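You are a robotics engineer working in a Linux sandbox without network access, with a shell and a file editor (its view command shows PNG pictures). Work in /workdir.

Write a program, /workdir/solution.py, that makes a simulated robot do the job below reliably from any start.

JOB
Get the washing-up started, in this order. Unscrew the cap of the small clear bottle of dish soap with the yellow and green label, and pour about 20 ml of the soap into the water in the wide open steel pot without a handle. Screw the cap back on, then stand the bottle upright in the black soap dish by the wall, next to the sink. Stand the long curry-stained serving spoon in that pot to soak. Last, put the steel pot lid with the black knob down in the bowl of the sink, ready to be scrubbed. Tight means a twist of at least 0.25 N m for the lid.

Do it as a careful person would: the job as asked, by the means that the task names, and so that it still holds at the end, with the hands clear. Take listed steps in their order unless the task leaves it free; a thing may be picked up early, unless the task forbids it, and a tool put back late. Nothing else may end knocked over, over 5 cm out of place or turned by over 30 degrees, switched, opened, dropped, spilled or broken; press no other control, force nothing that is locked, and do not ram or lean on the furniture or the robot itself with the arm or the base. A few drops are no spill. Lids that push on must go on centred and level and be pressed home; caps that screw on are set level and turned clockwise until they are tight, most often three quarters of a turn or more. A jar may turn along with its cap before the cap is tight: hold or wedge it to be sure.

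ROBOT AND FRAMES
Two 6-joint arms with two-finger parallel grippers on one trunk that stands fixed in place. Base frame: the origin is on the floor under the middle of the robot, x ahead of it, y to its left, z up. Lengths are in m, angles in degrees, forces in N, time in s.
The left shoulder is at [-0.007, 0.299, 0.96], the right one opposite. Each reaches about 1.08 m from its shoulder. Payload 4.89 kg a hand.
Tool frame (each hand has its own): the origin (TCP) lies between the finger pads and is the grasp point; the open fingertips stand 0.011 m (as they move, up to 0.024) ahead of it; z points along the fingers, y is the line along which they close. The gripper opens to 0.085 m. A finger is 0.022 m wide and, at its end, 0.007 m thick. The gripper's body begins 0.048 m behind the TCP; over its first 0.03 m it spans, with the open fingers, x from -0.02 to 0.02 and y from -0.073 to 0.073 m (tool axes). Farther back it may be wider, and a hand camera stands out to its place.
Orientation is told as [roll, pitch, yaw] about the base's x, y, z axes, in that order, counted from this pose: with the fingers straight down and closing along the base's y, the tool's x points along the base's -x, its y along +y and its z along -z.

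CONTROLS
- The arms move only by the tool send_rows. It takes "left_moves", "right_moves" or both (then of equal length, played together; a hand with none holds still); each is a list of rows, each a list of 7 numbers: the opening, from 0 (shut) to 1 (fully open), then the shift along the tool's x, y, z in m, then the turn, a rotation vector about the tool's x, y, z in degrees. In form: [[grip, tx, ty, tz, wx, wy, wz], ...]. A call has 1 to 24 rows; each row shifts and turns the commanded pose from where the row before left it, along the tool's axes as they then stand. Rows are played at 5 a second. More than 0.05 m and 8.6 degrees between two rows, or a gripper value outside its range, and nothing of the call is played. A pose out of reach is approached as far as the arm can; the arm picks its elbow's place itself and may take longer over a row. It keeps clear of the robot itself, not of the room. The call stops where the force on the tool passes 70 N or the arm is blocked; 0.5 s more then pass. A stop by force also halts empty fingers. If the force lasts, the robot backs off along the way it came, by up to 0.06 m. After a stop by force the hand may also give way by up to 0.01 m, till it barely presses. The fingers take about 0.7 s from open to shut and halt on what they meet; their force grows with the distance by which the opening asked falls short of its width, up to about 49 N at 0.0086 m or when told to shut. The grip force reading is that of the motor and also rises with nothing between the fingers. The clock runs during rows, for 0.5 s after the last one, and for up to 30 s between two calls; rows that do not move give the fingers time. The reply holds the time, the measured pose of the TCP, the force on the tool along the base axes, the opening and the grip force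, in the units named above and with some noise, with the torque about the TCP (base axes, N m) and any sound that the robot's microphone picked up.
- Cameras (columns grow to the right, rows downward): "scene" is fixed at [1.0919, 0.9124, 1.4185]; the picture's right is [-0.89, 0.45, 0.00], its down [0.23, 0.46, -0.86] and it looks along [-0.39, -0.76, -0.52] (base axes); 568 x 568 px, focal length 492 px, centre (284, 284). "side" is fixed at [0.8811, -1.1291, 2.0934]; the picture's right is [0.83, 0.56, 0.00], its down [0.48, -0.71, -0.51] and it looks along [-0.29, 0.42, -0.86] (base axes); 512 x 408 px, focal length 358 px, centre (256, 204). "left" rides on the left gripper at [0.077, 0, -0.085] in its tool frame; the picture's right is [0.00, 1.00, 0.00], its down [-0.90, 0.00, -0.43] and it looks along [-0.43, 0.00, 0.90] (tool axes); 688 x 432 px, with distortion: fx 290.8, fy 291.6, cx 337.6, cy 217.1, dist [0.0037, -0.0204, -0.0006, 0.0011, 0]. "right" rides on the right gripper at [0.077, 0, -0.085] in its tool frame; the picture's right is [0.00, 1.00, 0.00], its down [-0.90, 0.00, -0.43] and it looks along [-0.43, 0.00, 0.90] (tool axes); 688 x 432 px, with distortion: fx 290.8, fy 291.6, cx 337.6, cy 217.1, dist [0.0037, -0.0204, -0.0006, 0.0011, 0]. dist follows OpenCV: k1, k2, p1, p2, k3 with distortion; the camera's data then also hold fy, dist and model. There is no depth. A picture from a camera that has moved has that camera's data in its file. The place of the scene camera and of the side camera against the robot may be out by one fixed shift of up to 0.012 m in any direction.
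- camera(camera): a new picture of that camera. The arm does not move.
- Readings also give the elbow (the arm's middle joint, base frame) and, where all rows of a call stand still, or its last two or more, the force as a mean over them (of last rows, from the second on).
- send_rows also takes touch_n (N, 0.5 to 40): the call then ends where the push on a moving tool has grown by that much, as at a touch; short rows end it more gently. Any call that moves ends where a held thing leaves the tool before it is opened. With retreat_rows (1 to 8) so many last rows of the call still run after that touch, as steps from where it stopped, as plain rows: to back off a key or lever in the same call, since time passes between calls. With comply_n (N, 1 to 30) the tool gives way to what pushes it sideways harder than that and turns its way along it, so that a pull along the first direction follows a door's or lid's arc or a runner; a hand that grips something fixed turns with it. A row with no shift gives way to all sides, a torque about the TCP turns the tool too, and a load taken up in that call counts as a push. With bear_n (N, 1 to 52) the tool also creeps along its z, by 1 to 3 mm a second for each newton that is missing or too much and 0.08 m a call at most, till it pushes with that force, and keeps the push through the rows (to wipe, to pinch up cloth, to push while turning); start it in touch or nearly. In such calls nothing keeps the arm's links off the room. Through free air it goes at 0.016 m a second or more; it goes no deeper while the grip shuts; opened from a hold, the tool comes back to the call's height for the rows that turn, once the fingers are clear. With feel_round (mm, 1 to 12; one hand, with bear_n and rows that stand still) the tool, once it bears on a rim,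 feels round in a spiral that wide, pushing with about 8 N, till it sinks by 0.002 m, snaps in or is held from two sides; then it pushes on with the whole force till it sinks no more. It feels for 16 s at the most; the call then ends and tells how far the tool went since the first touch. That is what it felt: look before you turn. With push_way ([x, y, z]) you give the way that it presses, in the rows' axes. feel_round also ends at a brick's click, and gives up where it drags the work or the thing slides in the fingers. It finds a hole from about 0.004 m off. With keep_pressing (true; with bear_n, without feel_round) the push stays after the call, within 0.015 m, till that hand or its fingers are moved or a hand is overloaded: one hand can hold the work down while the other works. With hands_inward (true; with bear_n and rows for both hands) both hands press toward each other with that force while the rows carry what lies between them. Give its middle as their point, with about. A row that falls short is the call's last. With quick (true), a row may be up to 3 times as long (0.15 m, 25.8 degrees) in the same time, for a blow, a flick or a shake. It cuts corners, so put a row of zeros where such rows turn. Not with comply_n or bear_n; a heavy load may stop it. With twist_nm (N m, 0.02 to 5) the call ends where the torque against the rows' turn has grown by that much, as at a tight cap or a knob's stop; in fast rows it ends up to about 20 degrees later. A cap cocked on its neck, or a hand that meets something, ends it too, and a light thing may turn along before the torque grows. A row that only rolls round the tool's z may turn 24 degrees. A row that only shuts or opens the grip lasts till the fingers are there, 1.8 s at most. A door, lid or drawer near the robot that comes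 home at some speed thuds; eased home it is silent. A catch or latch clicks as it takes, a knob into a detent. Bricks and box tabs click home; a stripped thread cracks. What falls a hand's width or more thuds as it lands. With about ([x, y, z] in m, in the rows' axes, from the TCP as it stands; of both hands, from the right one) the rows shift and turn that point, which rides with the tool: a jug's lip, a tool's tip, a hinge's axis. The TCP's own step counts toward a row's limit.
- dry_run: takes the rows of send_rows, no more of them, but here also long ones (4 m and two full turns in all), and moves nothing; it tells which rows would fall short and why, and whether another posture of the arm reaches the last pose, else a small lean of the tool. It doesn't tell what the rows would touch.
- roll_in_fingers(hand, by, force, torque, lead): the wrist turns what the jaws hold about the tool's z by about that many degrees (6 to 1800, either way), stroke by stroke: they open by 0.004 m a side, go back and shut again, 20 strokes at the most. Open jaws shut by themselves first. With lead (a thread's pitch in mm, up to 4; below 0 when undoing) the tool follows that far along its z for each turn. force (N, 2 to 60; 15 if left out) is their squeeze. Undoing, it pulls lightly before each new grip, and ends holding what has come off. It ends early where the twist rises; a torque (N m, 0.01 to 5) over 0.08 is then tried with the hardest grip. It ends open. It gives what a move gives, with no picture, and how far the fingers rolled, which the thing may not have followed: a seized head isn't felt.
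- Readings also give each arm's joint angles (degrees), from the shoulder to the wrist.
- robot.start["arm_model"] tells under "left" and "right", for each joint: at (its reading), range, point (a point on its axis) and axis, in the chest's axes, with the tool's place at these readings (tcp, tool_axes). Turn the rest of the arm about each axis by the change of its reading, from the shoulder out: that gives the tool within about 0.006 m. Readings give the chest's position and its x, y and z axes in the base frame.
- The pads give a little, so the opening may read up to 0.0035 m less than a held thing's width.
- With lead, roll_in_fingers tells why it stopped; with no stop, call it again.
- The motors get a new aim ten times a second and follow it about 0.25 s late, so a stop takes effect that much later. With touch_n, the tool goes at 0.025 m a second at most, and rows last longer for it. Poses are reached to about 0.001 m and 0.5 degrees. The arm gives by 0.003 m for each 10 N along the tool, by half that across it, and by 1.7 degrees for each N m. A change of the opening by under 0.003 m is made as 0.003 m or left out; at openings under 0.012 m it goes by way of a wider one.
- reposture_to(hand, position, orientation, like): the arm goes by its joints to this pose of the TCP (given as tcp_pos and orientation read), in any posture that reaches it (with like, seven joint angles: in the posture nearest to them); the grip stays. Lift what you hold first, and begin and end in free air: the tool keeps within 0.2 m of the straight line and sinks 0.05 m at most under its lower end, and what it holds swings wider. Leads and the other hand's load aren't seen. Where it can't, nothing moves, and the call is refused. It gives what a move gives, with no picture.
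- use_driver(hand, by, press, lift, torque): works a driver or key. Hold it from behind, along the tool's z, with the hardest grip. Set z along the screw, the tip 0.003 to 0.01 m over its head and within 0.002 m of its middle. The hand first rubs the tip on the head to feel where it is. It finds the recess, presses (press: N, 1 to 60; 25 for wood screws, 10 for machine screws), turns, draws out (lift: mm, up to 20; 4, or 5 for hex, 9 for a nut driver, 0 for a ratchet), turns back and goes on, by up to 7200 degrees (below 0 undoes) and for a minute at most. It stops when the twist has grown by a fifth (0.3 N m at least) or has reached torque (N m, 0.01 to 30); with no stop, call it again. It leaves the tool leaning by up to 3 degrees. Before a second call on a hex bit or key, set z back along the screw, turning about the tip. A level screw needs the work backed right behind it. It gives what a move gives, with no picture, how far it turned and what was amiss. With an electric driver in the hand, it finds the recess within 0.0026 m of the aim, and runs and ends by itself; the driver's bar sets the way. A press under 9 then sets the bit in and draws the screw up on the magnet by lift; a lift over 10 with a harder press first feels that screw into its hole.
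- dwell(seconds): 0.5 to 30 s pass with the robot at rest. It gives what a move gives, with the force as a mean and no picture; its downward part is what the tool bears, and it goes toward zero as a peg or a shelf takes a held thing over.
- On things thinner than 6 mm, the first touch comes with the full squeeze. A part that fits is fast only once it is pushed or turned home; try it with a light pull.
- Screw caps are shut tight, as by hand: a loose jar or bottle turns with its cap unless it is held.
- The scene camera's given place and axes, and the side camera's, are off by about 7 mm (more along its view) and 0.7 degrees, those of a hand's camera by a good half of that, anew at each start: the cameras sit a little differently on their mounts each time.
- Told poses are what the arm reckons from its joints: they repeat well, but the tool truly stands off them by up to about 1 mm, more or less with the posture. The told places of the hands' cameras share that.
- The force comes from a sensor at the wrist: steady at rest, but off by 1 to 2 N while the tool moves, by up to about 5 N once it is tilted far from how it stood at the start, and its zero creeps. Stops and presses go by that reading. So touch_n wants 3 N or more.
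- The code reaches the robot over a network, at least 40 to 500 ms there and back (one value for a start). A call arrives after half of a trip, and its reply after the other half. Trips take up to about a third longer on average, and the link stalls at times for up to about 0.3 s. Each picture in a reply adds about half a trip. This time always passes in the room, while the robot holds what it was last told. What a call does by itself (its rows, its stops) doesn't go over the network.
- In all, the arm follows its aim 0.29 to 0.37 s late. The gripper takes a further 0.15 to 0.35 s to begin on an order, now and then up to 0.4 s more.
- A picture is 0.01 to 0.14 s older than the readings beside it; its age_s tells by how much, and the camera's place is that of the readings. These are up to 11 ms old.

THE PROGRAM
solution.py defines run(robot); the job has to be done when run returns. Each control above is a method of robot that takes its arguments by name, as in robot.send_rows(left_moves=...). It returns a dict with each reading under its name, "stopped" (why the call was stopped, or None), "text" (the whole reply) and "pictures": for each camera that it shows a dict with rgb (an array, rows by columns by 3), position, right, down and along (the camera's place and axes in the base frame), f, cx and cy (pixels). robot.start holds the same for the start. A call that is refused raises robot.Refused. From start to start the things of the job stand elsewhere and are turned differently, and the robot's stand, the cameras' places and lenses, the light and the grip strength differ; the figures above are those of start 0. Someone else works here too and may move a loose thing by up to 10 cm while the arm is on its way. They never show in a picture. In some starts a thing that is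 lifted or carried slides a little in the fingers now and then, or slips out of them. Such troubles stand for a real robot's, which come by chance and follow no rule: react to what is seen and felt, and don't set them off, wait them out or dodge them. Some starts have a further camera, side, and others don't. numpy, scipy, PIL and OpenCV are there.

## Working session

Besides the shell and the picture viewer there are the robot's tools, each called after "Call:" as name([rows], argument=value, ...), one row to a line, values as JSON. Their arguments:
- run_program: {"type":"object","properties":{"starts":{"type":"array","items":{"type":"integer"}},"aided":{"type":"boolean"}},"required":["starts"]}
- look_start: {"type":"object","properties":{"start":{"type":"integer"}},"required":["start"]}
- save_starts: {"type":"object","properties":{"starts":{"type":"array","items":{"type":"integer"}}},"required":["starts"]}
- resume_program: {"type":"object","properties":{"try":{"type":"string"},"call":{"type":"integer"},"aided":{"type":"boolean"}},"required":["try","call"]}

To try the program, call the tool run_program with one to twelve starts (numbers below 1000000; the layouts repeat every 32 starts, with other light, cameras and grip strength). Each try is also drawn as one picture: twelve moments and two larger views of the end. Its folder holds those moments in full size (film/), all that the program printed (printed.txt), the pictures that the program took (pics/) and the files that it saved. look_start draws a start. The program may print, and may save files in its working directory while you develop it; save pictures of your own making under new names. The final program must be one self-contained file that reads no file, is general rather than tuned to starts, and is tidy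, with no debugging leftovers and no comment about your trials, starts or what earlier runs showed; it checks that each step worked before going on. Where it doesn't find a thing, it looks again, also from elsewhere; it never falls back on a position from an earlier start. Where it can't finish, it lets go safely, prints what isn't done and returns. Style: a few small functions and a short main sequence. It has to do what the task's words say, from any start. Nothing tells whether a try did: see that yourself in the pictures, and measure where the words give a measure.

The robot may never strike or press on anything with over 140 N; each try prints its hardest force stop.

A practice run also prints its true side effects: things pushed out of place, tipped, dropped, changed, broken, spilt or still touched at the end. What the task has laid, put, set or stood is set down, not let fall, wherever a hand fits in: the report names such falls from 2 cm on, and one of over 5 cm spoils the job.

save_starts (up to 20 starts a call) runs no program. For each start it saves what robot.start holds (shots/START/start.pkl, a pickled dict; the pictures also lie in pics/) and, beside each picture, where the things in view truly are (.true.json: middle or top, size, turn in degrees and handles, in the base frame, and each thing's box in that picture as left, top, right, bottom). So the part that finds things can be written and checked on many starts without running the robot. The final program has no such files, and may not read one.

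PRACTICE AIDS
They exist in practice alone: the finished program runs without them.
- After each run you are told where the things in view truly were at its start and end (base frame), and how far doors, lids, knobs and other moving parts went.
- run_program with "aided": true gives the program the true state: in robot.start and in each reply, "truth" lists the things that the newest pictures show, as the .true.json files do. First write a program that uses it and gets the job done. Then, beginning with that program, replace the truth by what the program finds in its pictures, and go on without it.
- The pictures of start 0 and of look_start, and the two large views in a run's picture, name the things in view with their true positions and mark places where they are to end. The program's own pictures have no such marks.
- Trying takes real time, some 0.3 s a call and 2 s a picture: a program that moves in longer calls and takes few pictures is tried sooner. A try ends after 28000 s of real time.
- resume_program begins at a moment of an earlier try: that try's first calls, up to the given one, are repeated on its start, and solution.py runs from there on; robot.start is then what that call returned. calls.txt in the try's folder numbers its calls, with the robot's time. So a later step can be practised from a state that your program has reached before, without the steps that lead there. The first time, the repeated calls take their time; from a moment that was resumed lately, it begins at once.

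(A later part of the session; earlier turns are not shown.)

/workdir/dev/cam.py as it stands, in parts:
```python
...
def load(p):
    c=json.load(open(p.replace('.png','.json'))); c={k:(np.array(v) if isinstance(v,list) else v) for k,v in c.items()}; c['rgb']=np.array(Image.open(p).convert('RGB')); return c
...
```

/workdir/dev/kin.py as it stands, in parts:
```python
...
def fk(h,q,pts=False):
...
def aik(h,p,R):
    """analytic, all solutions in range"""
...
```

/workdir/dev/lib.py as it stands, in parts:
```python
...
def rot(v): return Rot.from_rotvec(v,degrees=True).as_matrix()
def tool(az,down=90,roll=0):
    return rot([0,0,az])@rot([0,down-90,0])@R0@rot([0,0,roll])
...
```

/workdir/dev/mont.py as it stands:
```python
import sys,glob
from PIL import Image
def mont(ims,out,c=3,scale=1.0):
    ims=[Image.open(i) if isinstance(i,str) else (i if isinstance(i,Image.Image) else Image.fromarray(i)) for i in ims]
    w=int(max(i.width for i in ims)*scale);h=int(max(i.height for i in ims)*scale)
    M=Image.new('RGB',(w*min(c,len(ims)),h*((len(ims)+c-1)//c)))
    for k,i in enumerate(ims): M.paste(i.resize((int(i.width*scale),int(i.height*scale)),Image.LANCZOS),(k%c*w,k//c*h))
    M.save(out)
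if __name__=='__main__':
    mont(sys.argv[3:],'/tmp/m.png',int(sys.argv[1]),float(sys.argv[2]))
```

Call:
run_program(starts=[1,2,3,5,7,10,13,15], aided=true)

```text
start 1: the program ran to its end; ended at 31 s after 21 calls; force stops 0; side effects: none; picture: runs/007_start1/film.png
truly, at the start (base frame, m): dish soap bottle middle [0.867, -0.009, 0.93], turned -74.0 degrees; rice pot middle [0.703, 0.147, 0.902], turned -78.0 degrees; black soap dish top [0.555, -1.284, 0.854], turned 180.0 degrees; serving spoon middle [0.716, 0.467, 0.861], turned 110.0 degrees; rice pot top [0.703, 0.147, 0.854], turned -78.0 degrees; pot lid middle [0.488, -0.995, 0.878], turned -75.0 degrees; sink top [0.14, -1.1, 0.68], turned -180.0 degrees
truly, at the end (base frame, m): dish soap bottle middle [0.867, -0.009, 0.93], turned -74.0 degrees; rice pot middle [0.703, 0.147, 0.902], turned -78.0 degrees; black soap dish top [0.555, -1.284, 0.854], turned 180.0 degrees; serving spoon middle [0.716, 0.467, 0.861], turned 110.0 degrees; rice pot top [0.703, 0.147, 0.854], turned -78.0 degrees; pot lid middle [0.488, -0.995, 0.878], turned -75.0 degrees; sink top [0.14, -1.1, 0.68], turned -180.0 degrees; tap spout middle [0.14, -1.282, 1.223], turned to 0.0 degrees (shut 0.0, open -75.0); left tap handle middle [0.211, -1.281, 1.093], turned to 0.0 degrees (shut 0.0, open 90.0); right tap handle middle [0.069, -1.281, 1.093], turned to 0.0 degrees (shut 0.0, open 90.0); dial middle [0.91, 0.595, 0.898], turned to 0.0 degrees (shut 0.0, open 355.0)
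truly, parts that move: dial turns from 0 (shut) to 355 (open) degrees: 0 at the start, 0 to 0 on the way, 0 at the end; hob front left knob turns from 0 (shut) to 160 (open) degrees: 0 at the start, 0 to 0 on the way, 0 at the end; kettle switch turns from 0 (shut) to 14 (open) degrees: 0 at the start, 0 to 0 on the way, 0 at the end; hob back left knob turns from 0 (shut) to 160 (open) degrees: 0 at the start, 0 to 0 on the way, 0 at the end; left tap handle turns from 0 (shut) to 90 (open) degrees: 0 at the start, 0 to 0 on the way, 0 at the end; sink wall socket switch turns from -7 (shut) to 7 (open) degrees: -7 at the start, -7 to -7 on the way, -7 at the end; tap spout turns from 0 (shut) to -75 (open) degrees: 0 at the start, 0 to 0 on the way, 0 at the end; right tap handle turns from 0 (shut) to 90 (open) degrees: 0 at the start, 0 to 0 on the way, 0 at the end
  SHORT right [ 0.8552 -0.013   1.1089] [ 0.82   -0.0305  1.1402] clock: 16.0
left_tcp_pos: [0.5994, 0.5003, 1.1998]
left_orientation: [-0.1, 0.0, 0.3]
left_wrist_force: [-0.2, 0.0, -0.3]
left_torque: [-0.01, -0.05, -0.03]
left_width: 0.0851
left_gripper_force: 0.1
left_joint angles: [-22.7, 5.6, 0.0, 75.8, 81.3, 90.0, -22.5]
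left_elbow: [0.101, 0.429, 1.3828]
rig
MOVED black soap dish None [0.547, -1.283, 0.875] 180.0 180.0 lid
MOVED black soap dish [0.547, -1.283, 0.875] None 180.0 180.0 sink
wall 1798439849.3974478 1798439897.7090857

start 2: the program ran to its end; ended at 40 s after 21 calls; force stops 0; side effects: none; picture: runs/007_start2/film.png
truly, at the start (base frame, m): dish soap bottle middle [0.742, 0.015, 0.93], turned 139.0 degrees; rice pot middle [0.781, 0.256, 0.902], turned 99.0 degrees; black soap dish top [0.555, -1.234, 0.854], turned 180.0 degrees; serving spoon middle [0.712, 0.546, 0.861], turned 122.0 degrees; rice pot top [0.781, 0.256, 0.854], turned 99.0 degrees; pot lid middle [0.51, -0.87, 0.878], turned -101.0 degrees; sink top [0.14, -1.05, 0.68], turned -180.0 degrees
truly, at the end (base frame, m): dish soap bottle middle [0.742, 0.015, 0.93], turned 139.0 degrees; rice pot middle [0.781, 0.256, 0.902], turned 99.0 degrees; black soap dish top [0.555, -1.234, 0.854], turned 180.0 degrees; serving spoon middle [0.712, 0.546, 0.861], turned 122.0 degrees; rice pot top [0.781, 0.256, 0.854], turned 99.0 degrees; pot lid middle [0.51, -0.87, 0.878], turned -101.0 degrees; sink top [0.14, -1.05, 0.68], turned -180.0 degrees; tap spout middle [0.14, -1.232, 1.223], turned to 0.0 degrees (shut 0.0, open -75.0); left tap handle middle [0.211, -1.231, 1.093], turned to 0.0 degrees (shut 0.0, open 90.0); right tap handle middle [0.069, -1.231, 1.093], turned to 0.0 degrees (shut 0.0, open 90.0)
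truly, parts that move: dial turns from 0 (shut) to 355 (open) degrees: 0 at the start, 0 to 0 on the way, 0 at the end; hob front left knob turns from 0 (shut) to 160 (open) degrees: 0 at the start, 0 to 0 on the way, 0 at the end; kettle switch turns from 0 (shut) to 14 (open) degrees: 0 at the start, 0 to 0 on the way, 0 at the end; hob back left knob turns from 0 (shut) to 160 (open) degrees: 0 at the start, 0 to 0 on the way, 0 at the end; kettle lid turns from 0 (shut) to 82 (open) degrees: -0 at the start, -0 to -0 on the way, -0 at the end; left tap handle turns from 0 (shut) to 90 (open) degrees: 0 at the start, 0 to 0 on the way, 0 at the end; sink wall socket switch turns from -7 (shut) to 7 (open) degrees: -7 at the start, -7 to -7 on the way, -7 at the end; tap spout turns from 0 (shut) to -75 (open) degrees: 0 at the start, 0 to 0 on the way, 0 at the end
MOVED black soap dish None [0.547, -1.233, 0.875] 180.0 180.0 lid
MOVED black soap dish [0.547, -1.233, 0.875] None 180.0 180.0 sink
wall 1798439849.4397771 1798439905.2140167

start 3: the program ran to its end; ended at 38 s after 21 calls; force stops 0; side effects: none; picture: runs/007_start3/film.png
truly, at the start (base frame, m): dish soap bottle middle [0.88, -0.226, 0.93], turned -113.0 degrees; rice pot middle [0.782, 0.157, 0.902], turned -39.0 degrees; black soap dish top [0.604, -1.284, 0.854], turned 180.0 degrees; serving spoon middle [0.751, 0.421, 0.861], turned -170.0 degrees; pot lid middle [0.694, -0.894, 0.878], turned 38.0 degrees; sink top [0.19, -1.1, 0.68], turned 180.0 degrees
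truly, at the end (base frame, m): dish soap bottle middle [0.88, -0.226, 0.93], turned -113.0 degrees; rice pot middle [0.782, 0.157, 0.902], turned -39.0 degrees; black soap dish top [0.604, -1.284, 0.854], turned 180.0 degrees; serving spoon middle [0.751, 0.421, 0.861], turned -170.0 degrees; rice pot top [0.782, 0.157, 0.854], turned -39.0 degrees; pot lid middle [0.694, -0.894, 0.878], turned 38.0 degrees; sink top [0.19, -1.1, 0.68], turned 180.0 degrees; tap spout middle [0.189, -1.282, 1.223], turned to 0.0 degrees (shut 0.0, open -75.0); right tap handle middle [0.118, -1.281, 1.093], turned to 0.0 degrees (shut 0.0, open 90.0); left tap handle middle [0.26, -1.281, 1.093], turned to 0.0 degrees (shut 0.0, open 90.0)
truly, parts that move: dial turns from 0 (shut) to 355 (open) degrees: 0 at the start, 0 to 0 on the way, 0 at the end; kettle switch turns from 0 (shut) to 14 (open) degrees: 0 at the start, 0 to 0 on the way, 0 at the end; hob front left knob turns from 0 (shut) to 160 (open) degrees: 0 at the start, 0 to 0 on the way, 0 at the end; hob back left knob turns from 0 (shut) to 160 (open) degrees: 0 at the start, 0 to 0 on the way, 0 at the end; left tap handle turns from 0 (shut) to 90 (open) degrees: 0 at the start, 0 to 0 on the way, 0 at the end; tap spout turns from 0 (shut) to -75 (open) degrees: 0 at the start, 0 to 0 on the way, 0 at the end; right tap handle turns from 0 (shut) to 90 (open) degrees: 0 at the start, 0 to 0 on the way, 0 at the end; sink wall socket switch turns from -7 (shut) to 7 (open) degrees: -7 at the start, -7 to -7 on the way, -7 at the end
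  SHORT right [ 0.88  -0.226  1.11 ] [ 0.8336 -0.1945  1.1492] clock: 22.2
left_tcp_pos: [0.6003, 0.5002, 1.1987]
left_orientation: [-0.1, 0.2, 0.0]
left_wrist_force: [0.3, -0.5, 1.0]
left_torque: [0.05, 0.04, 0.01]
left_width: 0.0851
left_gripper_force: 0.1
left_joint angles: [-22.7, 5.8, 0.0, 75.6, 81.1, 90.0, -22.7]
left_elbow: [0.1022, 0.4301, 1.3829]
right
MOVED black soap dish None [0.597, -1.283, 0.875] 180.0 180.0 lid
MOVED black soap dish [0.597, -1.283, 0.875] None 180.0 180.0 sink
wall 1798439870.0639358 1798439921.2269852

start 5: the program ran to its end; ended at 43 s after 23 calls; force stops 0; side effects: none; picture: runs/007_start5/film.png
truly, at the start (base frame, m): dish soap bottle middle [0.947, 0.148, 0.93], turned -25.0 degrees; rice pot middle [0.747, 0.166, 0.902], turned -104.0 degrees; black soap dish top [0.604, -1.234, 0.854], turned 180.0 degrees; serving spoon middle [0.753, 0.597, 0.861], turned 142.0 degrees; pot lid middle [0.674, -0.936, 0.878], turned 42.0 degrees; sink top [0.19, -1.05, 0.68], turned 180.0 degrees
truly, at the end (base frame, m): dish soap bottle middle [0.947, 0.148, 0.93], turned -25.0 degrees; rice pot middle [0.747, 0.166, 0.902], turned -104.0 degrees; black soap dish top [0.604, -1.234, 0.854], turned 180.0 degrees; serving spoon middle [0.753, 0.597, 0.861], turned 142.0 degrees; pot lid middle [0.674, -0.936, 0.878], turned 42.0 degrees; sink top [0.19, -1.05, 0.68], turned 180.0 degrees; tap spout middle [0.189, -1.232, 1.223], turned to 0.0 degrees (shut 0.0, open -75.0); right tap handle middle [0.118, -1.231, 1.093], turned to 0.0 degrees (shut 0.0, open 90.0); left tap handle middle [0.26, -1.231, 1.093], turned to 0.0 degrees (shut 0.0, open 90.0)
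truly, parts that move: dial turns from 0 (shut) to 355 (open) degrees: 0 at the start, 0 to 0 on the way, 0 at the end; hob front left knob turns from 0 (shut) to 160 (open) degrees: 0 at the start, 0 to 0 on the way, 0 at the end; hob back left knob turns from 0 (shut) to 160 (open) degrees: 0 at the start, 0 to 0 on the way, 0 at the end; kettle switch turns from 0 (shut) to 14 (open) degrees: 0 at the start, 0 to 0 on the way, 0 at the end; kettle lid turns from 0 (shut) to 82 (open) degrees: -0 at the start, -0 to -0 on the way, -0 at the end; soap dispenser pump slides from 0 (shut) to 13 (open) mm: -0 at the start, -0 to -0 on the way, -0 at the end; left tap handle turns from 0 (shut) to 90 (open) degrees: 0 at the start, 0 to 0 on the way, 0 at the end; tap spout turns from 0 (shut) to -75 (open) degrees: 0 at the start, 0 to 0 on the way, 0 at the end
  SHORT left [0.6, 0.5, 1.2] [0.6006 0.4971 1.2032] clock: 27.8
left_tcp_pos: [0.6006, 0.4971, 1.2032]
left_orientation: [0.2, 0.3, 0.2]
left_wrist_force: [0.4, 0.0, 0.0]
left_torque: [0.04, 0.04, 0.01]
left_width: 0.0851
left_gripper_force: 0.0
left_joint angles: [-22.2, 5.9, 0.0, 74.9, 80.6, 90.3, -22.0]
left_elbow: [0.103, 0.43, 1.3828]
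right_tcp_
MOVED black soap dish None [0.597, -1.233, 0.875] 180.0 180.0 lid
MOVED black soap dish [0.597, -1.233, 0.875] None 180.0 180.0 sink
wall 1798439849.9991379 1798439912.1622224

start 7: the program ran to its end; ended at 43 s after 21 calls; force stops 0; side effects: none; picture: runs/007_start7/film.png
truly, at the start (base frame, m): dish soap bottle middle [0.812, -0.07, 0.93], turned 112.0 degrees; rice pot middle [0.853, 0.11, 0.902], turned 1.0 degrees; black soap dish top [0.604, -1.284, 0.854], turned 180.0 degrees; serving spoon middle [0.77, 0.334, 0.861], turned 167.0 degrees; rice pot top [0.853, 0.11, 0.854], turned 1.0 degrees; pot lid middle [0.682, -0.915, 0.878], turned -107.0 degrees; sink top [0.19, -1.1, 0.68], turned 180.0 degrees
truly, at the end (base frame, m): dish soap bottle middle [0.812, -0.07, 0.93], turned 112.0 degrees; rice pot middle [0.853, 0.11, 0.902], turned 1.0 degrees; black soap dish top [0.604, -1.284, 0.854], turned 180.0 degrees; serving spoon middle [0.77, 0.334, 0.861], turned 167.0 degrees; rice pot top [0.853, 0.11, 0.854], turned 1.0 degrees; pot lid middle [0.682, -0.915, 0.878], turned -107.0 degrees; sink top [0.19, -1.1, 0.68], turned 180.0 degrees; tap spout middle [0.189, -1.282, 1.223], turned to 0.0 degrees (shut 0.0, open -75.0); right tap handle middle [0.118, -1.281, 1.093], turned to 0.0 degrees (shut 0.0, open 90.0); left tap handle middle [0.26, -1.281, 1.093], turned to 0.0 degrees (shut 0.0, open 90.0)
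truly, parts that move: dial turns from 0 (shut) to 355 (open) degrees: 0 at the start, 0 to 0 on the way, 0 at the end; kettle switch turns from 0 (shut) to 14 (open) degrees: 0 at the start, 0 to 0 on the way, 0 at the end; left tap handle turns from 0 (shut) to 90 (open) degrees: 0 at the start, 0 to 0 on the way, 0 at the end; tap spout turns from 0 (shut) to -75 (open) degrees: 0 at the start, 0 to 0 on the way, 0 at the end; right tap handle turns from 0 (shut) to 90 (open) degrees: 0 at the start, 0 to 0 on the way, 0 at the end; sink wall socket switch turns from -7 (shut) to 7 (open) degrees: -7 at the start, -7 to -7 on the way, -7 at the end
MOVED black soap dish None [0.597, -1.283, 0.875] 180.0 180.0 lid
MOVED black soap dish [0.597, -1.283, 0.875] None 180.0 180.0 sink
wall 1798439870.665811 1798439928.683438

start 10: the program ran to its end; ended at 33 s after 21 calls; force stops 0; side effects: none; picture: runs/007_start10/film.png
truly, at the start (base frame, m): dish soap bottle middle [0.933, -0.043, 0.93], turned 2.0 degrees; rice pot middle [0.716, 0.17, 0.902], turned 39.0 degrees; black soap dish top [0.554, -1.284, 0.854], turned 180.0 degrees; serving spoon middle [0.718, 0.415, 0.861], turned 23.0 degrees; rice pot top [0.716, 0.17, 0.854], turned 39.0 degrees; pot lid middle [0.724, -1.006, 0.878], turned 70.0 degrees
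truly, at the end (base frame, m): dish soap bottle middle [0.933, -0.043, 0.93], turned 2.0 degrees; rice pot middle [0.716, 0.17, 0.902], turned 39.0 degrees; black soap dish top [0.554, -1.284, 0.854], turned 180.0 degrees; serving spoon middle [0.718, 0.415, 0.861], turned 23.0 degrees; rice pot top [0.716, 0.17, 0.854], turned 39.0 degrees; pot lid middle [0.724, -1.006, 0.878], turned 70.0 degrees; sink top [0.14, -1.1, 0.68], turned 180.0 degrees; tap spout middle [0.139, -1.282, 1.223], turned to 0.0 degrees (shut 0.0, open -75.0); left tap handle middle [0.21, -1.281, 1.093], turned to 0.0 degrees (shut 0.0, open 90.0); right tap handle middle [0.068, -1.281, 1.093], turned to 0.0 degrees (shut 0.0, open 90.0); dial middle [0.91, 0.595, 0.898], turned to 0.0 degrees (shut 0.0, open 355.0)
truly, parts that move: dial turns from 0 (shut) to 355 (open) degrees: 0 at the start, 0 to 0 on the way, 0 at the end; hob front left knob turns from 0 (shut) to 160 (open) degrees: 0 at the start, 0 to 0 on the way, 0 at the end; kettle switch turns from 0 (shut) to 14 (open) degrees: 0 at the start, 0 to 0 on the way, 0 at the end; soap dispenser pump slides from 0 (shut) to 13 (open) mm: -0 at the start, -0 to -0 on the way, -0 at the end; sink wall socket switch turns from -7 (shut) to 7 (open) degrees: -7 at the start, -7 to -7 on the way, -7 at the end; left tap handle turns from 0 (shut) to 90 (open) degrees: 0 at the start, 0 to 0 on the way, 0 at the end; tap spout turns from 0 (shut) to -75 (open) degrees: 0 at the start, 0 to 0 on the way, 0 at the end; right tap handle turns from 0 (shut) to 90 (open) degrees: 0 at the start, 0 to 0 on the way, 0 at the end
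MOVED black soap dish None [0.547, -1.283, 0.875] 180.0 180.0 lid
MOVED black soap dish [0.547, -1.283, 0.875] None 180.0 180.0 sink
wall 1798439869.298303 1798439911.269772

start 13: the program ran to its end; ended at 39 s after 21 calls; force stops 0; side effects: none; picture: runs/007_start13/film.png
truly, at the start (base frame, m): dish soap bottle middle [0.889, -0.242, 0.93], turned 158.0 degrees; rice pot middle [0.796, 0.115, 0.902], turned 167.0 degrees; black soap dish top [0.604, -1.284, 0.854], turned 180.0 degrees; serving spoon middle [0.778, 0.49, 0.861], turned -155.0 degrees; rice pot top [0.796, 0.115, 0.854], turned 167.0 degrees; pot lid middle [0.769, -0.956, 0.878], turned 125.0 degrees; sink top [0.19, -1.1, 0.68], turned 180.0 degrees
truly, at the end (base frame, m): dish soap bottle middle [0.889, -0.242, 0.93], turned 158.0 degrees; rice pot middle [0.796, 0.115, 0.902], turned 167.0 degrees; black soap dish top [0.604, -1.284, 0.854], turned 180.0 degrees; serving spoon middle [0.778, 0.49, 0.861], turned -155.0 degrees; rice pot top [0.796, 0.115, 0.854], turned 167.0 degrees; pot lid middle [0.769, -0.956, 0.878], turned 125.0 degrees; sink top [0.19, -1.1, 0.68], turned 180.0 degrees; tap spout middle [0.189, -1.282, 1.223], turned to 0.0 degrees (shut 0.0, open -75.0); right tap handle middle [0.118, -1.281, 1.093], turned to 0.0 degrees (shut 0.0, open 90.0); left tap handle middle [0.26, -1.281, 1.093], turned to 0.0 degrees (shut 0.0, open 90.0)
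truly, parts that move: dial turns from 0 (shut) to 355 (open) degrees: 0 at the start, 0 to 0 on the way, 0 at the end; hob front left knob turns from 0 (shut) to 160 (open) degrees: 0 at the start, 0 to 0 on the way, 0 at the end; kettle switch turns from 0 (shut) to 14 (open) degrees: 0 at the start, 0 to 0 on the way, 0 at the end; hob back left knob turns from 0 (shut) to 160 (open) degrees: 0 at the start, 0 to 0 on the way, 0 at the end; kettle lid turns from 0 (shut) to 82 (open) degrees: -0 at the start, -0 to -0 on the way, -0 at the end; left tap handle turns from 0 (shut) to 90 (open) degrees: 0 at the start, 0 to 0 on the way, 0 at the end; tap spout turns from 0 (shut) to -75 (open) degrees: 0 at the start, 0 to 0 on the way, 0 at the end; right tap handle turns from 0 (shut) to 90 (open) degrees: 0 at the start, 0 to 0 on the way, 0 at the end
  SHORT right [ 0.889 -0.242  1.11 ] [ 0.8273 -0.1957  1.1598] clock: 20.7
left_tcp_pos: [0.6001, 0.4992, 1.2002]
left_orientation: [0.0, 0.2, -0.4]
left_wrist_force: [-0.4, -0.5, 0.1]
left_torque: [0.06, -0.04, 0.02]
left_width: 0.0853
left_gripper_force: 0.1
left_joint angles: [-22.5, 5.8, 0.0, 75.5, 81.1, 90.1, -22.9]
left_elbow: [0.102, 0.4297, 1.3829]
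righ
MOVED black soap dish None [0.597, -1.283, 0.875] 180.0 180.0 lid
MOVED black soap dish [0.597, -1.283, 0.875] None 180.0 180.0 sink
wall 1798439869.844592 1798439919.1182866

start 15: the program ran to its end; ended at 34 s after 21 calls; force stops 0; side effects: none; picture: runs/007_start15/film.png
truly, at the start (base frame, m): dish soap bottle middle [0.806, -0.278, 0.93], turned 96.0 degrees; rice pot middle [0.722, 0.045, 0.902], turned -134.0 degrees; black soap dish top [0.555, -1.334, 0.854], turned 180.0 degrees; serving spoon middle [0.809, 0.363, 0.861], turned 93.0 degrees; rice pot top [0.722, 0.045, 0.854], turned -134.0 degrees; pot lid middle [0.692, -1.047, 0.878], turned -134.0 degrees; sink top [0.14, -1.15, 0.68], turned -180.0 degrees
truly, at the end (base frame, m): dish soap bottle middle [0.806, -0.278, 0.93], turned 96.0 degrees; rice pot middle [0.722, 0.045, 0.902], turned -134.0 degrees; black soap dish top [0.555, -1.334, 0.854], turned 180.0 degrees; serving spoon middle [0.809, 0.363, 0.861], turned 93.0 degrees; rice pot top [0.722, 0.045, 0.854], turned -134.0 degrees; pot lid middle [0.692, -1.047, 0.878], turned -134.0 degrees; sink top [0.14, -1.15, 0.68], turned -180.0 degrees; tap spout middle [0.14, -1.332, 1.223], turned to 0.0 degrees (shut 0.0, open -75.0); left tap handle middle [0.211, -1.331, 1.093], turned to 0.0 degrees (shut 0.0, open 90.0); dial middle [0.91, 0.545, 0.898], turned to 0.0 degrees (shut 0.0, open 355.0); hob front left knob middle [0.815, 0.695, 0.87], turned to 0.0 degrees (shut 0.0, open 160.0); right tap handle middle [0.069, -1.331, 1.093], turned to 0.0 degrees (shut 0.0, open 90.0)
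truly, parts that move: dial turns from 0 (shut) to 355 (open) degrees: 0 at the start, 0 to 0 on the way, 0 at the end; kettle switch turns from 0 (shut) to 14 (open) degrees: 0 at the start, 0 to 0 on the way, 0 at the end; kettle lid turns from 0 (shut) to 82 (open) degrees: -0 at the start, -0 to -0 on the way, -0 at the end; hob front left knob turns from 0 (shut) to 160 (open) degrees: 0 at the start, 0 to 0 on the way, 0 at the end; sink wall socket switch turns from -7 (shut) to 7 (open) degrees: -7 at the start, -7 to -7 on the way, -7 at the end; left tap handle turns from 0 (shut) to 90 (open) degrees: 0 at the start, 0 to 0 on the way, 0 at the end; tap spout turns from 0 (shut) to -75 (open) degrees: 0 at the start, 0 to 0 on the way, 0 at the end; right tap handle turns from 0 (shut) to 90 (open) degrees: 0 at the start, 0 to 0 on the way, 0 at the end
MOVED black soap dish None [0.547, -1.333, 0.875] 180.0 180.0 lid
MOVED black soap dish [0.547, -1.333, 0.875] None 180.0 180.0 sink
wall 1798439849.7159052 1798439893.4977918
```

```bash
cd /workdir/dev; python3 -c "
from cam import *
from mont import mont
import glob
ims=[]
for s in (1,3,5,15):
    P=pickle.load(open(f'../runs/007_start{s}/pics.pkl','rb'))
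    if s==1:
        print([p['tag'] for p in P]); print([t for t in P[5]['truth'] if 'dish' in t['name']],[t['name'] for t in P[6]['truth']])
    ims+=[p['rgb'][::-1,::-1] for p in P]
mont(ims[:8]+ims[16:24],'/tmp/m.png',4,0.72)
mont([ims[8*k+6][100:,150:550] for k in range(4)],'/tmp/m2.png',4,1.2)
"
```

```text
['survey', 'survey', 'spoon', 'cap', 'lid survey', 'lid', 'dish', 'sink']
[{'name': 'dish soap bottle', 'centre': [0.867, -0.009, 0.93], 'size': [0.058, 0.043, 0.16], 'yaw': -74.0, 'tilt': 0, 'foot_top_z': [0.85, 1.01]}, {'name': 'black soap dish', 'top': [0.555, -1.284, 0.854], 'size': [0.19, 0.116], 'yaw': 180.0}, {'name': 'black soap dish', 'centre': [0.547, -1.283, 0.875], 'size': [0.311, 0.2, 0.05], 'yaw': 180.0, 'tilt': 0, 'foot_top_z': [0.85, 0.9]}] ['dish soap bottle', 'rice pot', 'black soap dish', 'serving spoon', 'rice pot', 'pot lid', 'sink', 'left tap handle', 'black soap dish', 'scrub pad', 'hand grater', 'sink wall socket switch', 'tap spout', 'dial']
```

View /tmp/m.png

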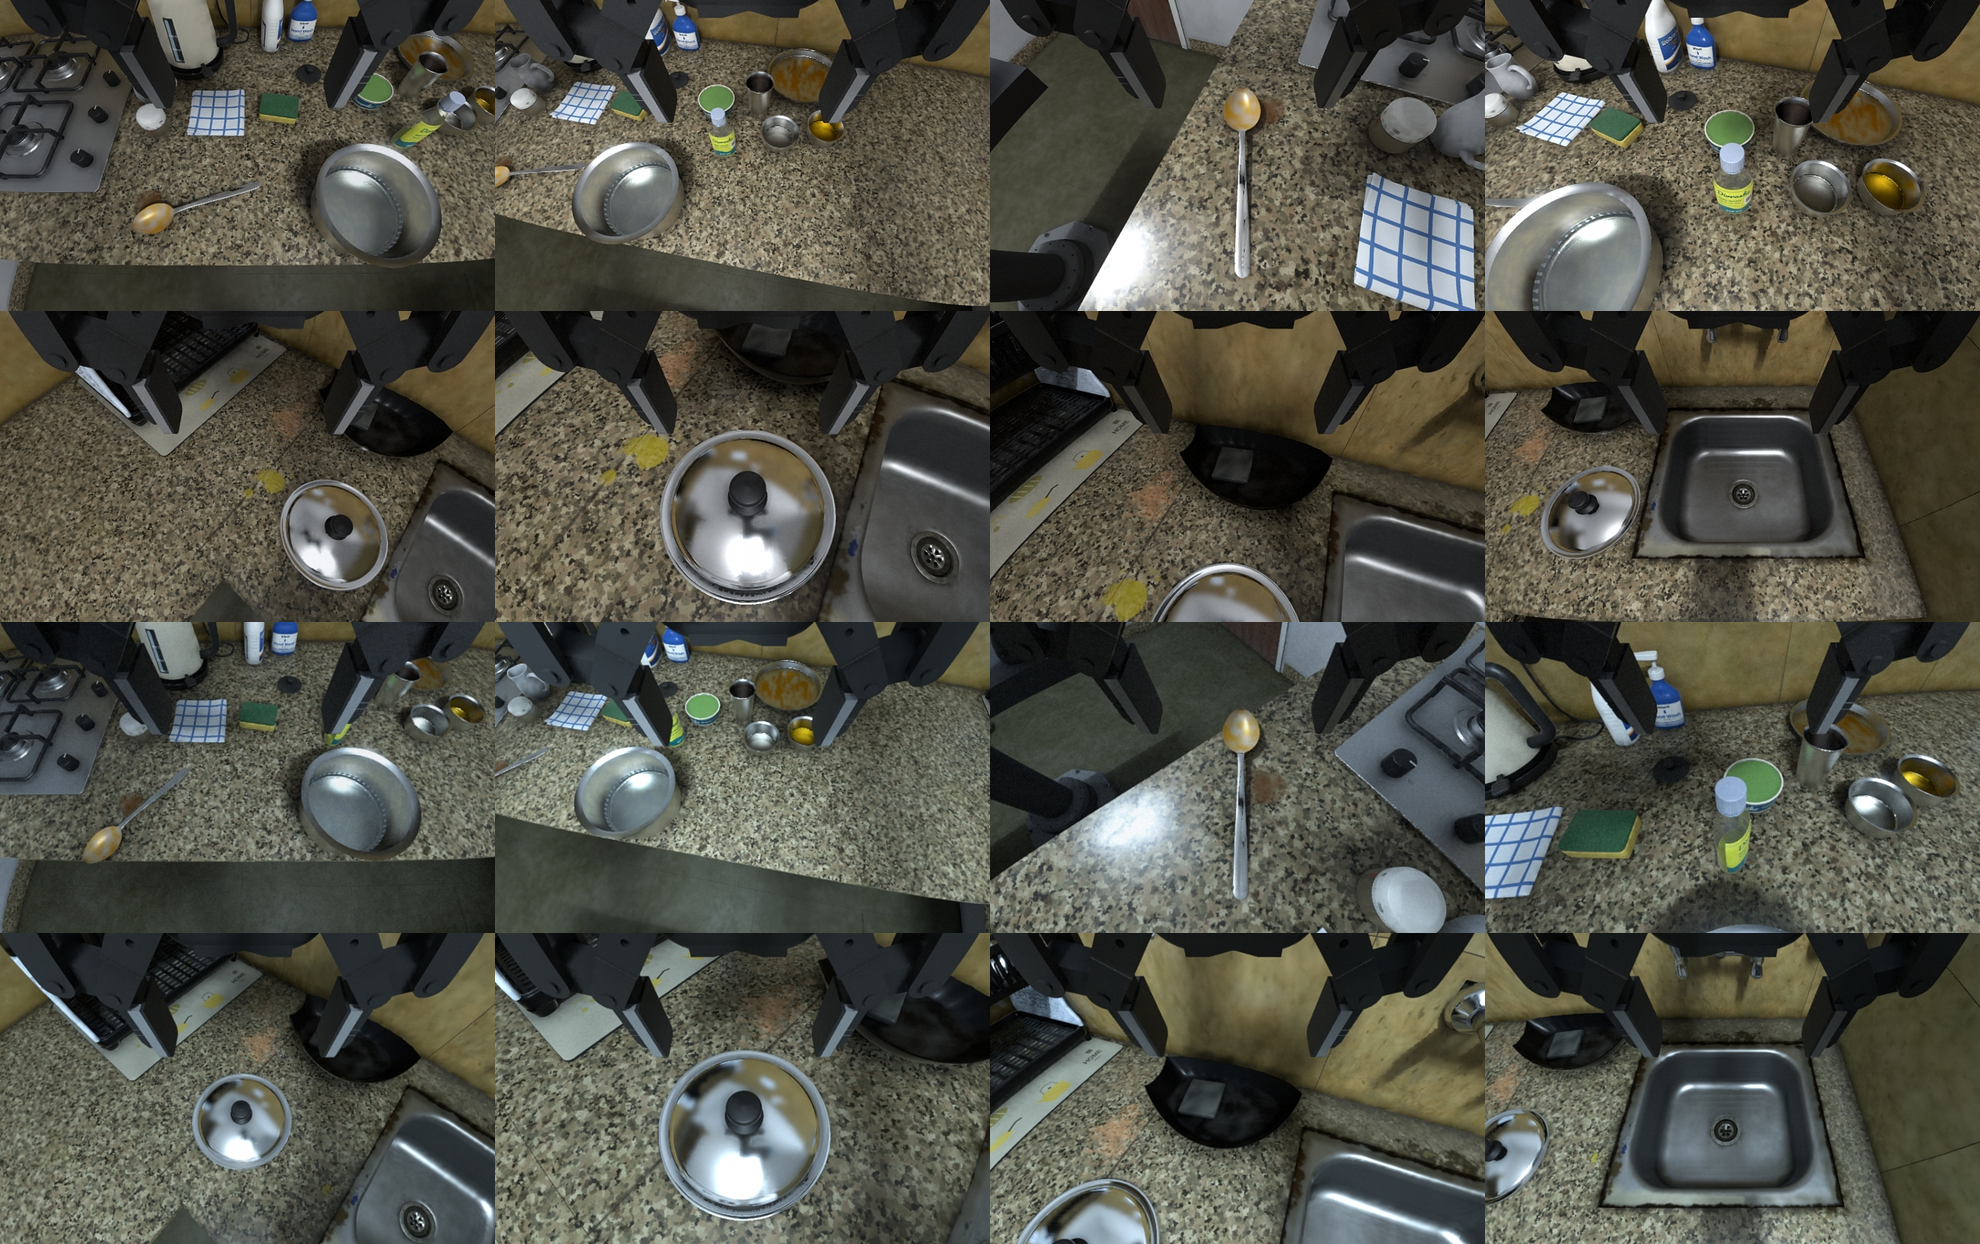

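View /tmp/m2.png

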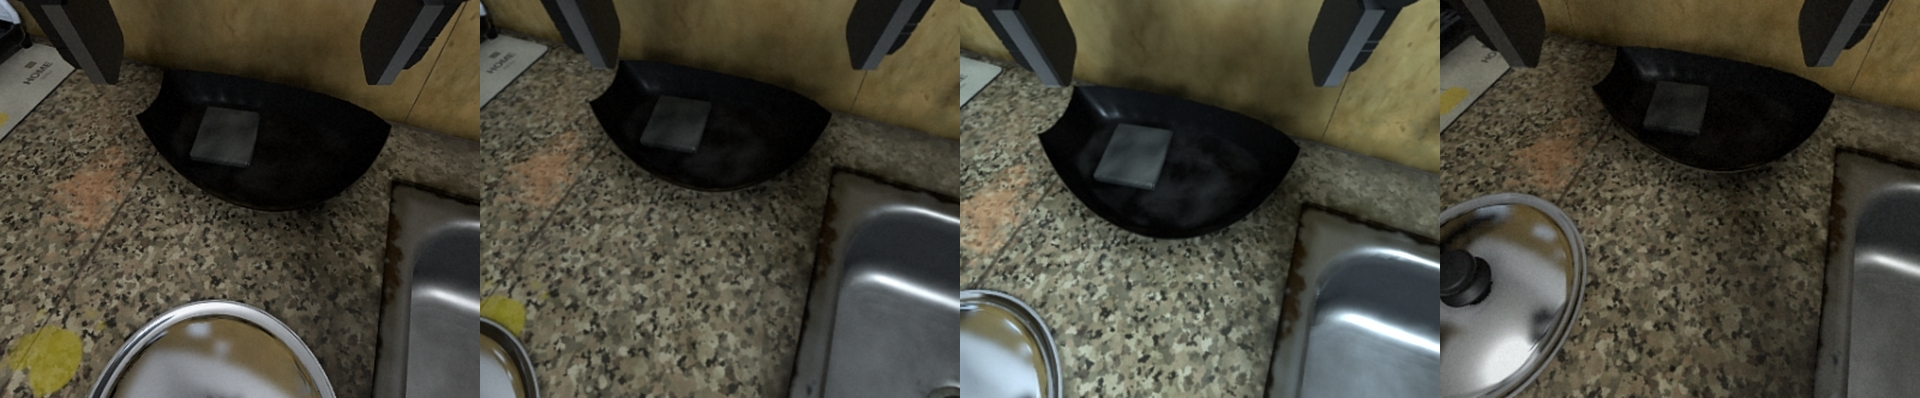

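```bash
cd /workdir/dev
python3 -c "
from kin import *
from lib import rot
import pickle
np.set_printoptions(precision=3,suppress=True,linewidth=160)
P=pickle.load(open('../runs/007_start1/pics.pkl','rb'));print([t for t in P[6]['truth'] if 'scrub' in t['name']])
def rep(h,p,R):
    q=[q for q in aik(h,p,R) if q[4]>0 and abs(q[0])<100]
    if not q: print('none');return
    T,A,Pt=fk(h,q[0],True); print(q[0],'w1',Pt[3],'w2',Pt[4])
for az in (-10,0,10,20):
    for p in ([0.71,-0.28,0.935],[0.71,-0.28,1.07],[0.73,-0.28,1.07]): print(az,p,end=' ');rep('left',p,tool(az,30))
for pot in ([0.8,0.25],[0.68,-0.05],[0.95,0.1],[0.7,0.35]):
  for t in (0,50,105):
    k=min(t,90)/90; print(pot,t,end=' ');rep('left',[pot[0],pot[1]-0.075,1.065-0.03*k],rot([-t,0,0])@tool(20*k,30))
"

```

```text
[{'name': 'scrub pad', 'centre': [0.589, -1.291, 0.86], 'corners': [[0.559, -1.341, 0.861], [0.633, -1.329, 0.861], [0.619, -1.241, 0.859], [0.545, -1.253, 0.861]], 'top_z': 0.866}]
-10 [0.71, -0.28, 0.935] [ 46.574  63.098  53.824 171.21  121.066  20.354] w1 [ 0.556 -0.114  0.975] w2 [ 0.463 -0.201  0.975]
-10 [0.71, -0.28, 1.07] [ 46.574  54.967  48.932 158.186 121.066  20.354] w1 [ 0.556 -0.114  1.11 ] w2 [ 0.463 -0.201  1.11 ]
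-10 [0.73, -0.28, 1.07] [ 45.533  57.135  44.819 156.599 120.219  19.651] w1 [ 0.574 -0.113  1.109] w2 [ 0.483 -0.202  1.109]
0 [0.71, -0.28, 0.935] [ 48.498  66.158  46.527 161.621 130.436  29.471] w1 [ 0.552 -0.147  0.981] w2 [ 0.457 -0.231  0.981]
0 [0.71, -0.28, 1.07] [ 48.498  58.847  40.589 148.37  130.436  29.471] w1 [ 0.552 -0.147  1.116] w2 [ 0.457 -0.231  1.116]
0 [0.73, -0.28, 1.07] [ 47.462  61.398  35.71  146.611 129.651  28.587] w1 [ 0.57  -0.146  1.115] w2 [ 0.477 -0.232  1.115]
10 [0.71, -0.28, 0.935] [ 49.968  69.883  37.279 148.084 138.569  40.857] w1 [ 0.552 -0.177  0.991] w2 [ 0.455 -0.259  0.991]
10 [0.71, -0.28, 1.07] [ 49.968  64.051  28.943 133.914 138.569  40.857] w1 [ 0.552 -0.177  1.126] w2 [ 0.455 -0.259  1.126]
10 [0.73, -0.28, 1.07] [ 48.949  67.707  21.831 131.316 137.896  39.708] w1 [ 0.57  -0.177  1.124] w2 [ 0.475 -0.26   1.124]
20 [0.71, -0.28, 0.935] [ 50.97   75.094  24.079 128.63  144.954  55.401] w1 [ 0.557 -0.204  1.007] w2 [ 0.458 -0.284  1.007]
20 [0.71, -0.28, 1.07] none
20 [0.73, -0.28, 1.07] none
[0.8, 0.25] 0 [ 11.533  28.542  98.019 186.052  99.971   5.826] w1 [0.566 0.31  1.1  ] w2 [0.541 0.185 1.1  ]
[0.8, 0.25] 50 [  4.688  29.51  102.365 194.55   78.149  51.228] w1 [0.559 0.372 1.068] w2 [0.549 0.245 1.068]
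[0.8, 0.25] 105 [ -2.59   40.497 101.372 220.617  53.428 106.456] w1 [0.578 0.436 0.975] w2 [0.584 0.31  0.975]
[0.68, -0.05] 0 [ 41.691  38.261  80.201 170.753 125.17   24.005] w1 [0.509 0.01  1.107] w2 [ 0.425 -0.084  1.107]
[0.68, -0.05] 50 [ 36.87   36.869  89.284 188.164 106.815  66.025] w1 [0.513 0.071 1.069] w2 [ 0.437 -0.03   1.069]
[0.68, -0.05] 105 [ 30.918  44.039  93.971 218.977  86.447 112.651] w1 [0.535 0.127 0.974] w2 [0.47  0.018 0.974]
[0.95, 0.1] 0 [ 20.33   54.405  51.363 164.147 107.51   10.495] w1 [0.735 0.162 1.101] w2 [0.691 0.043 1.101]
[0.95, 0.1] 50 [ 15.458  52.962  59.262 175.507  87.749  56.152] w1 [0.735 0.226 1.068] w2 [0.701 0.104 1.068]
[0.95, 0.1] 105 [ 10.101  60.588  59.126 199.831  65.906 109.147] w1 [0.758 0.288 0.974] w2 [0.736 0.163 0.974]
[0.7, 0.35] 0 [  1.458  13.978 120.165 194.135  91.263   0.729] w1 [0.444 0.403 1.099] w2 [0.44  0.276 1.099]
[0.7, 0.35] 50 [ -7.46   16.11  123.515 200.514  67.434  45.223] w1 [0.43  0.461 1.07 ] w2 [0.446 0.335 1.07 ]
[0.7, 0.35] 105 [-16.363  30.956 121.804 228.646  39.985 102.311] w1 [0.444 0.525 0.976] w2 [0.48  0.404 0.976]
```

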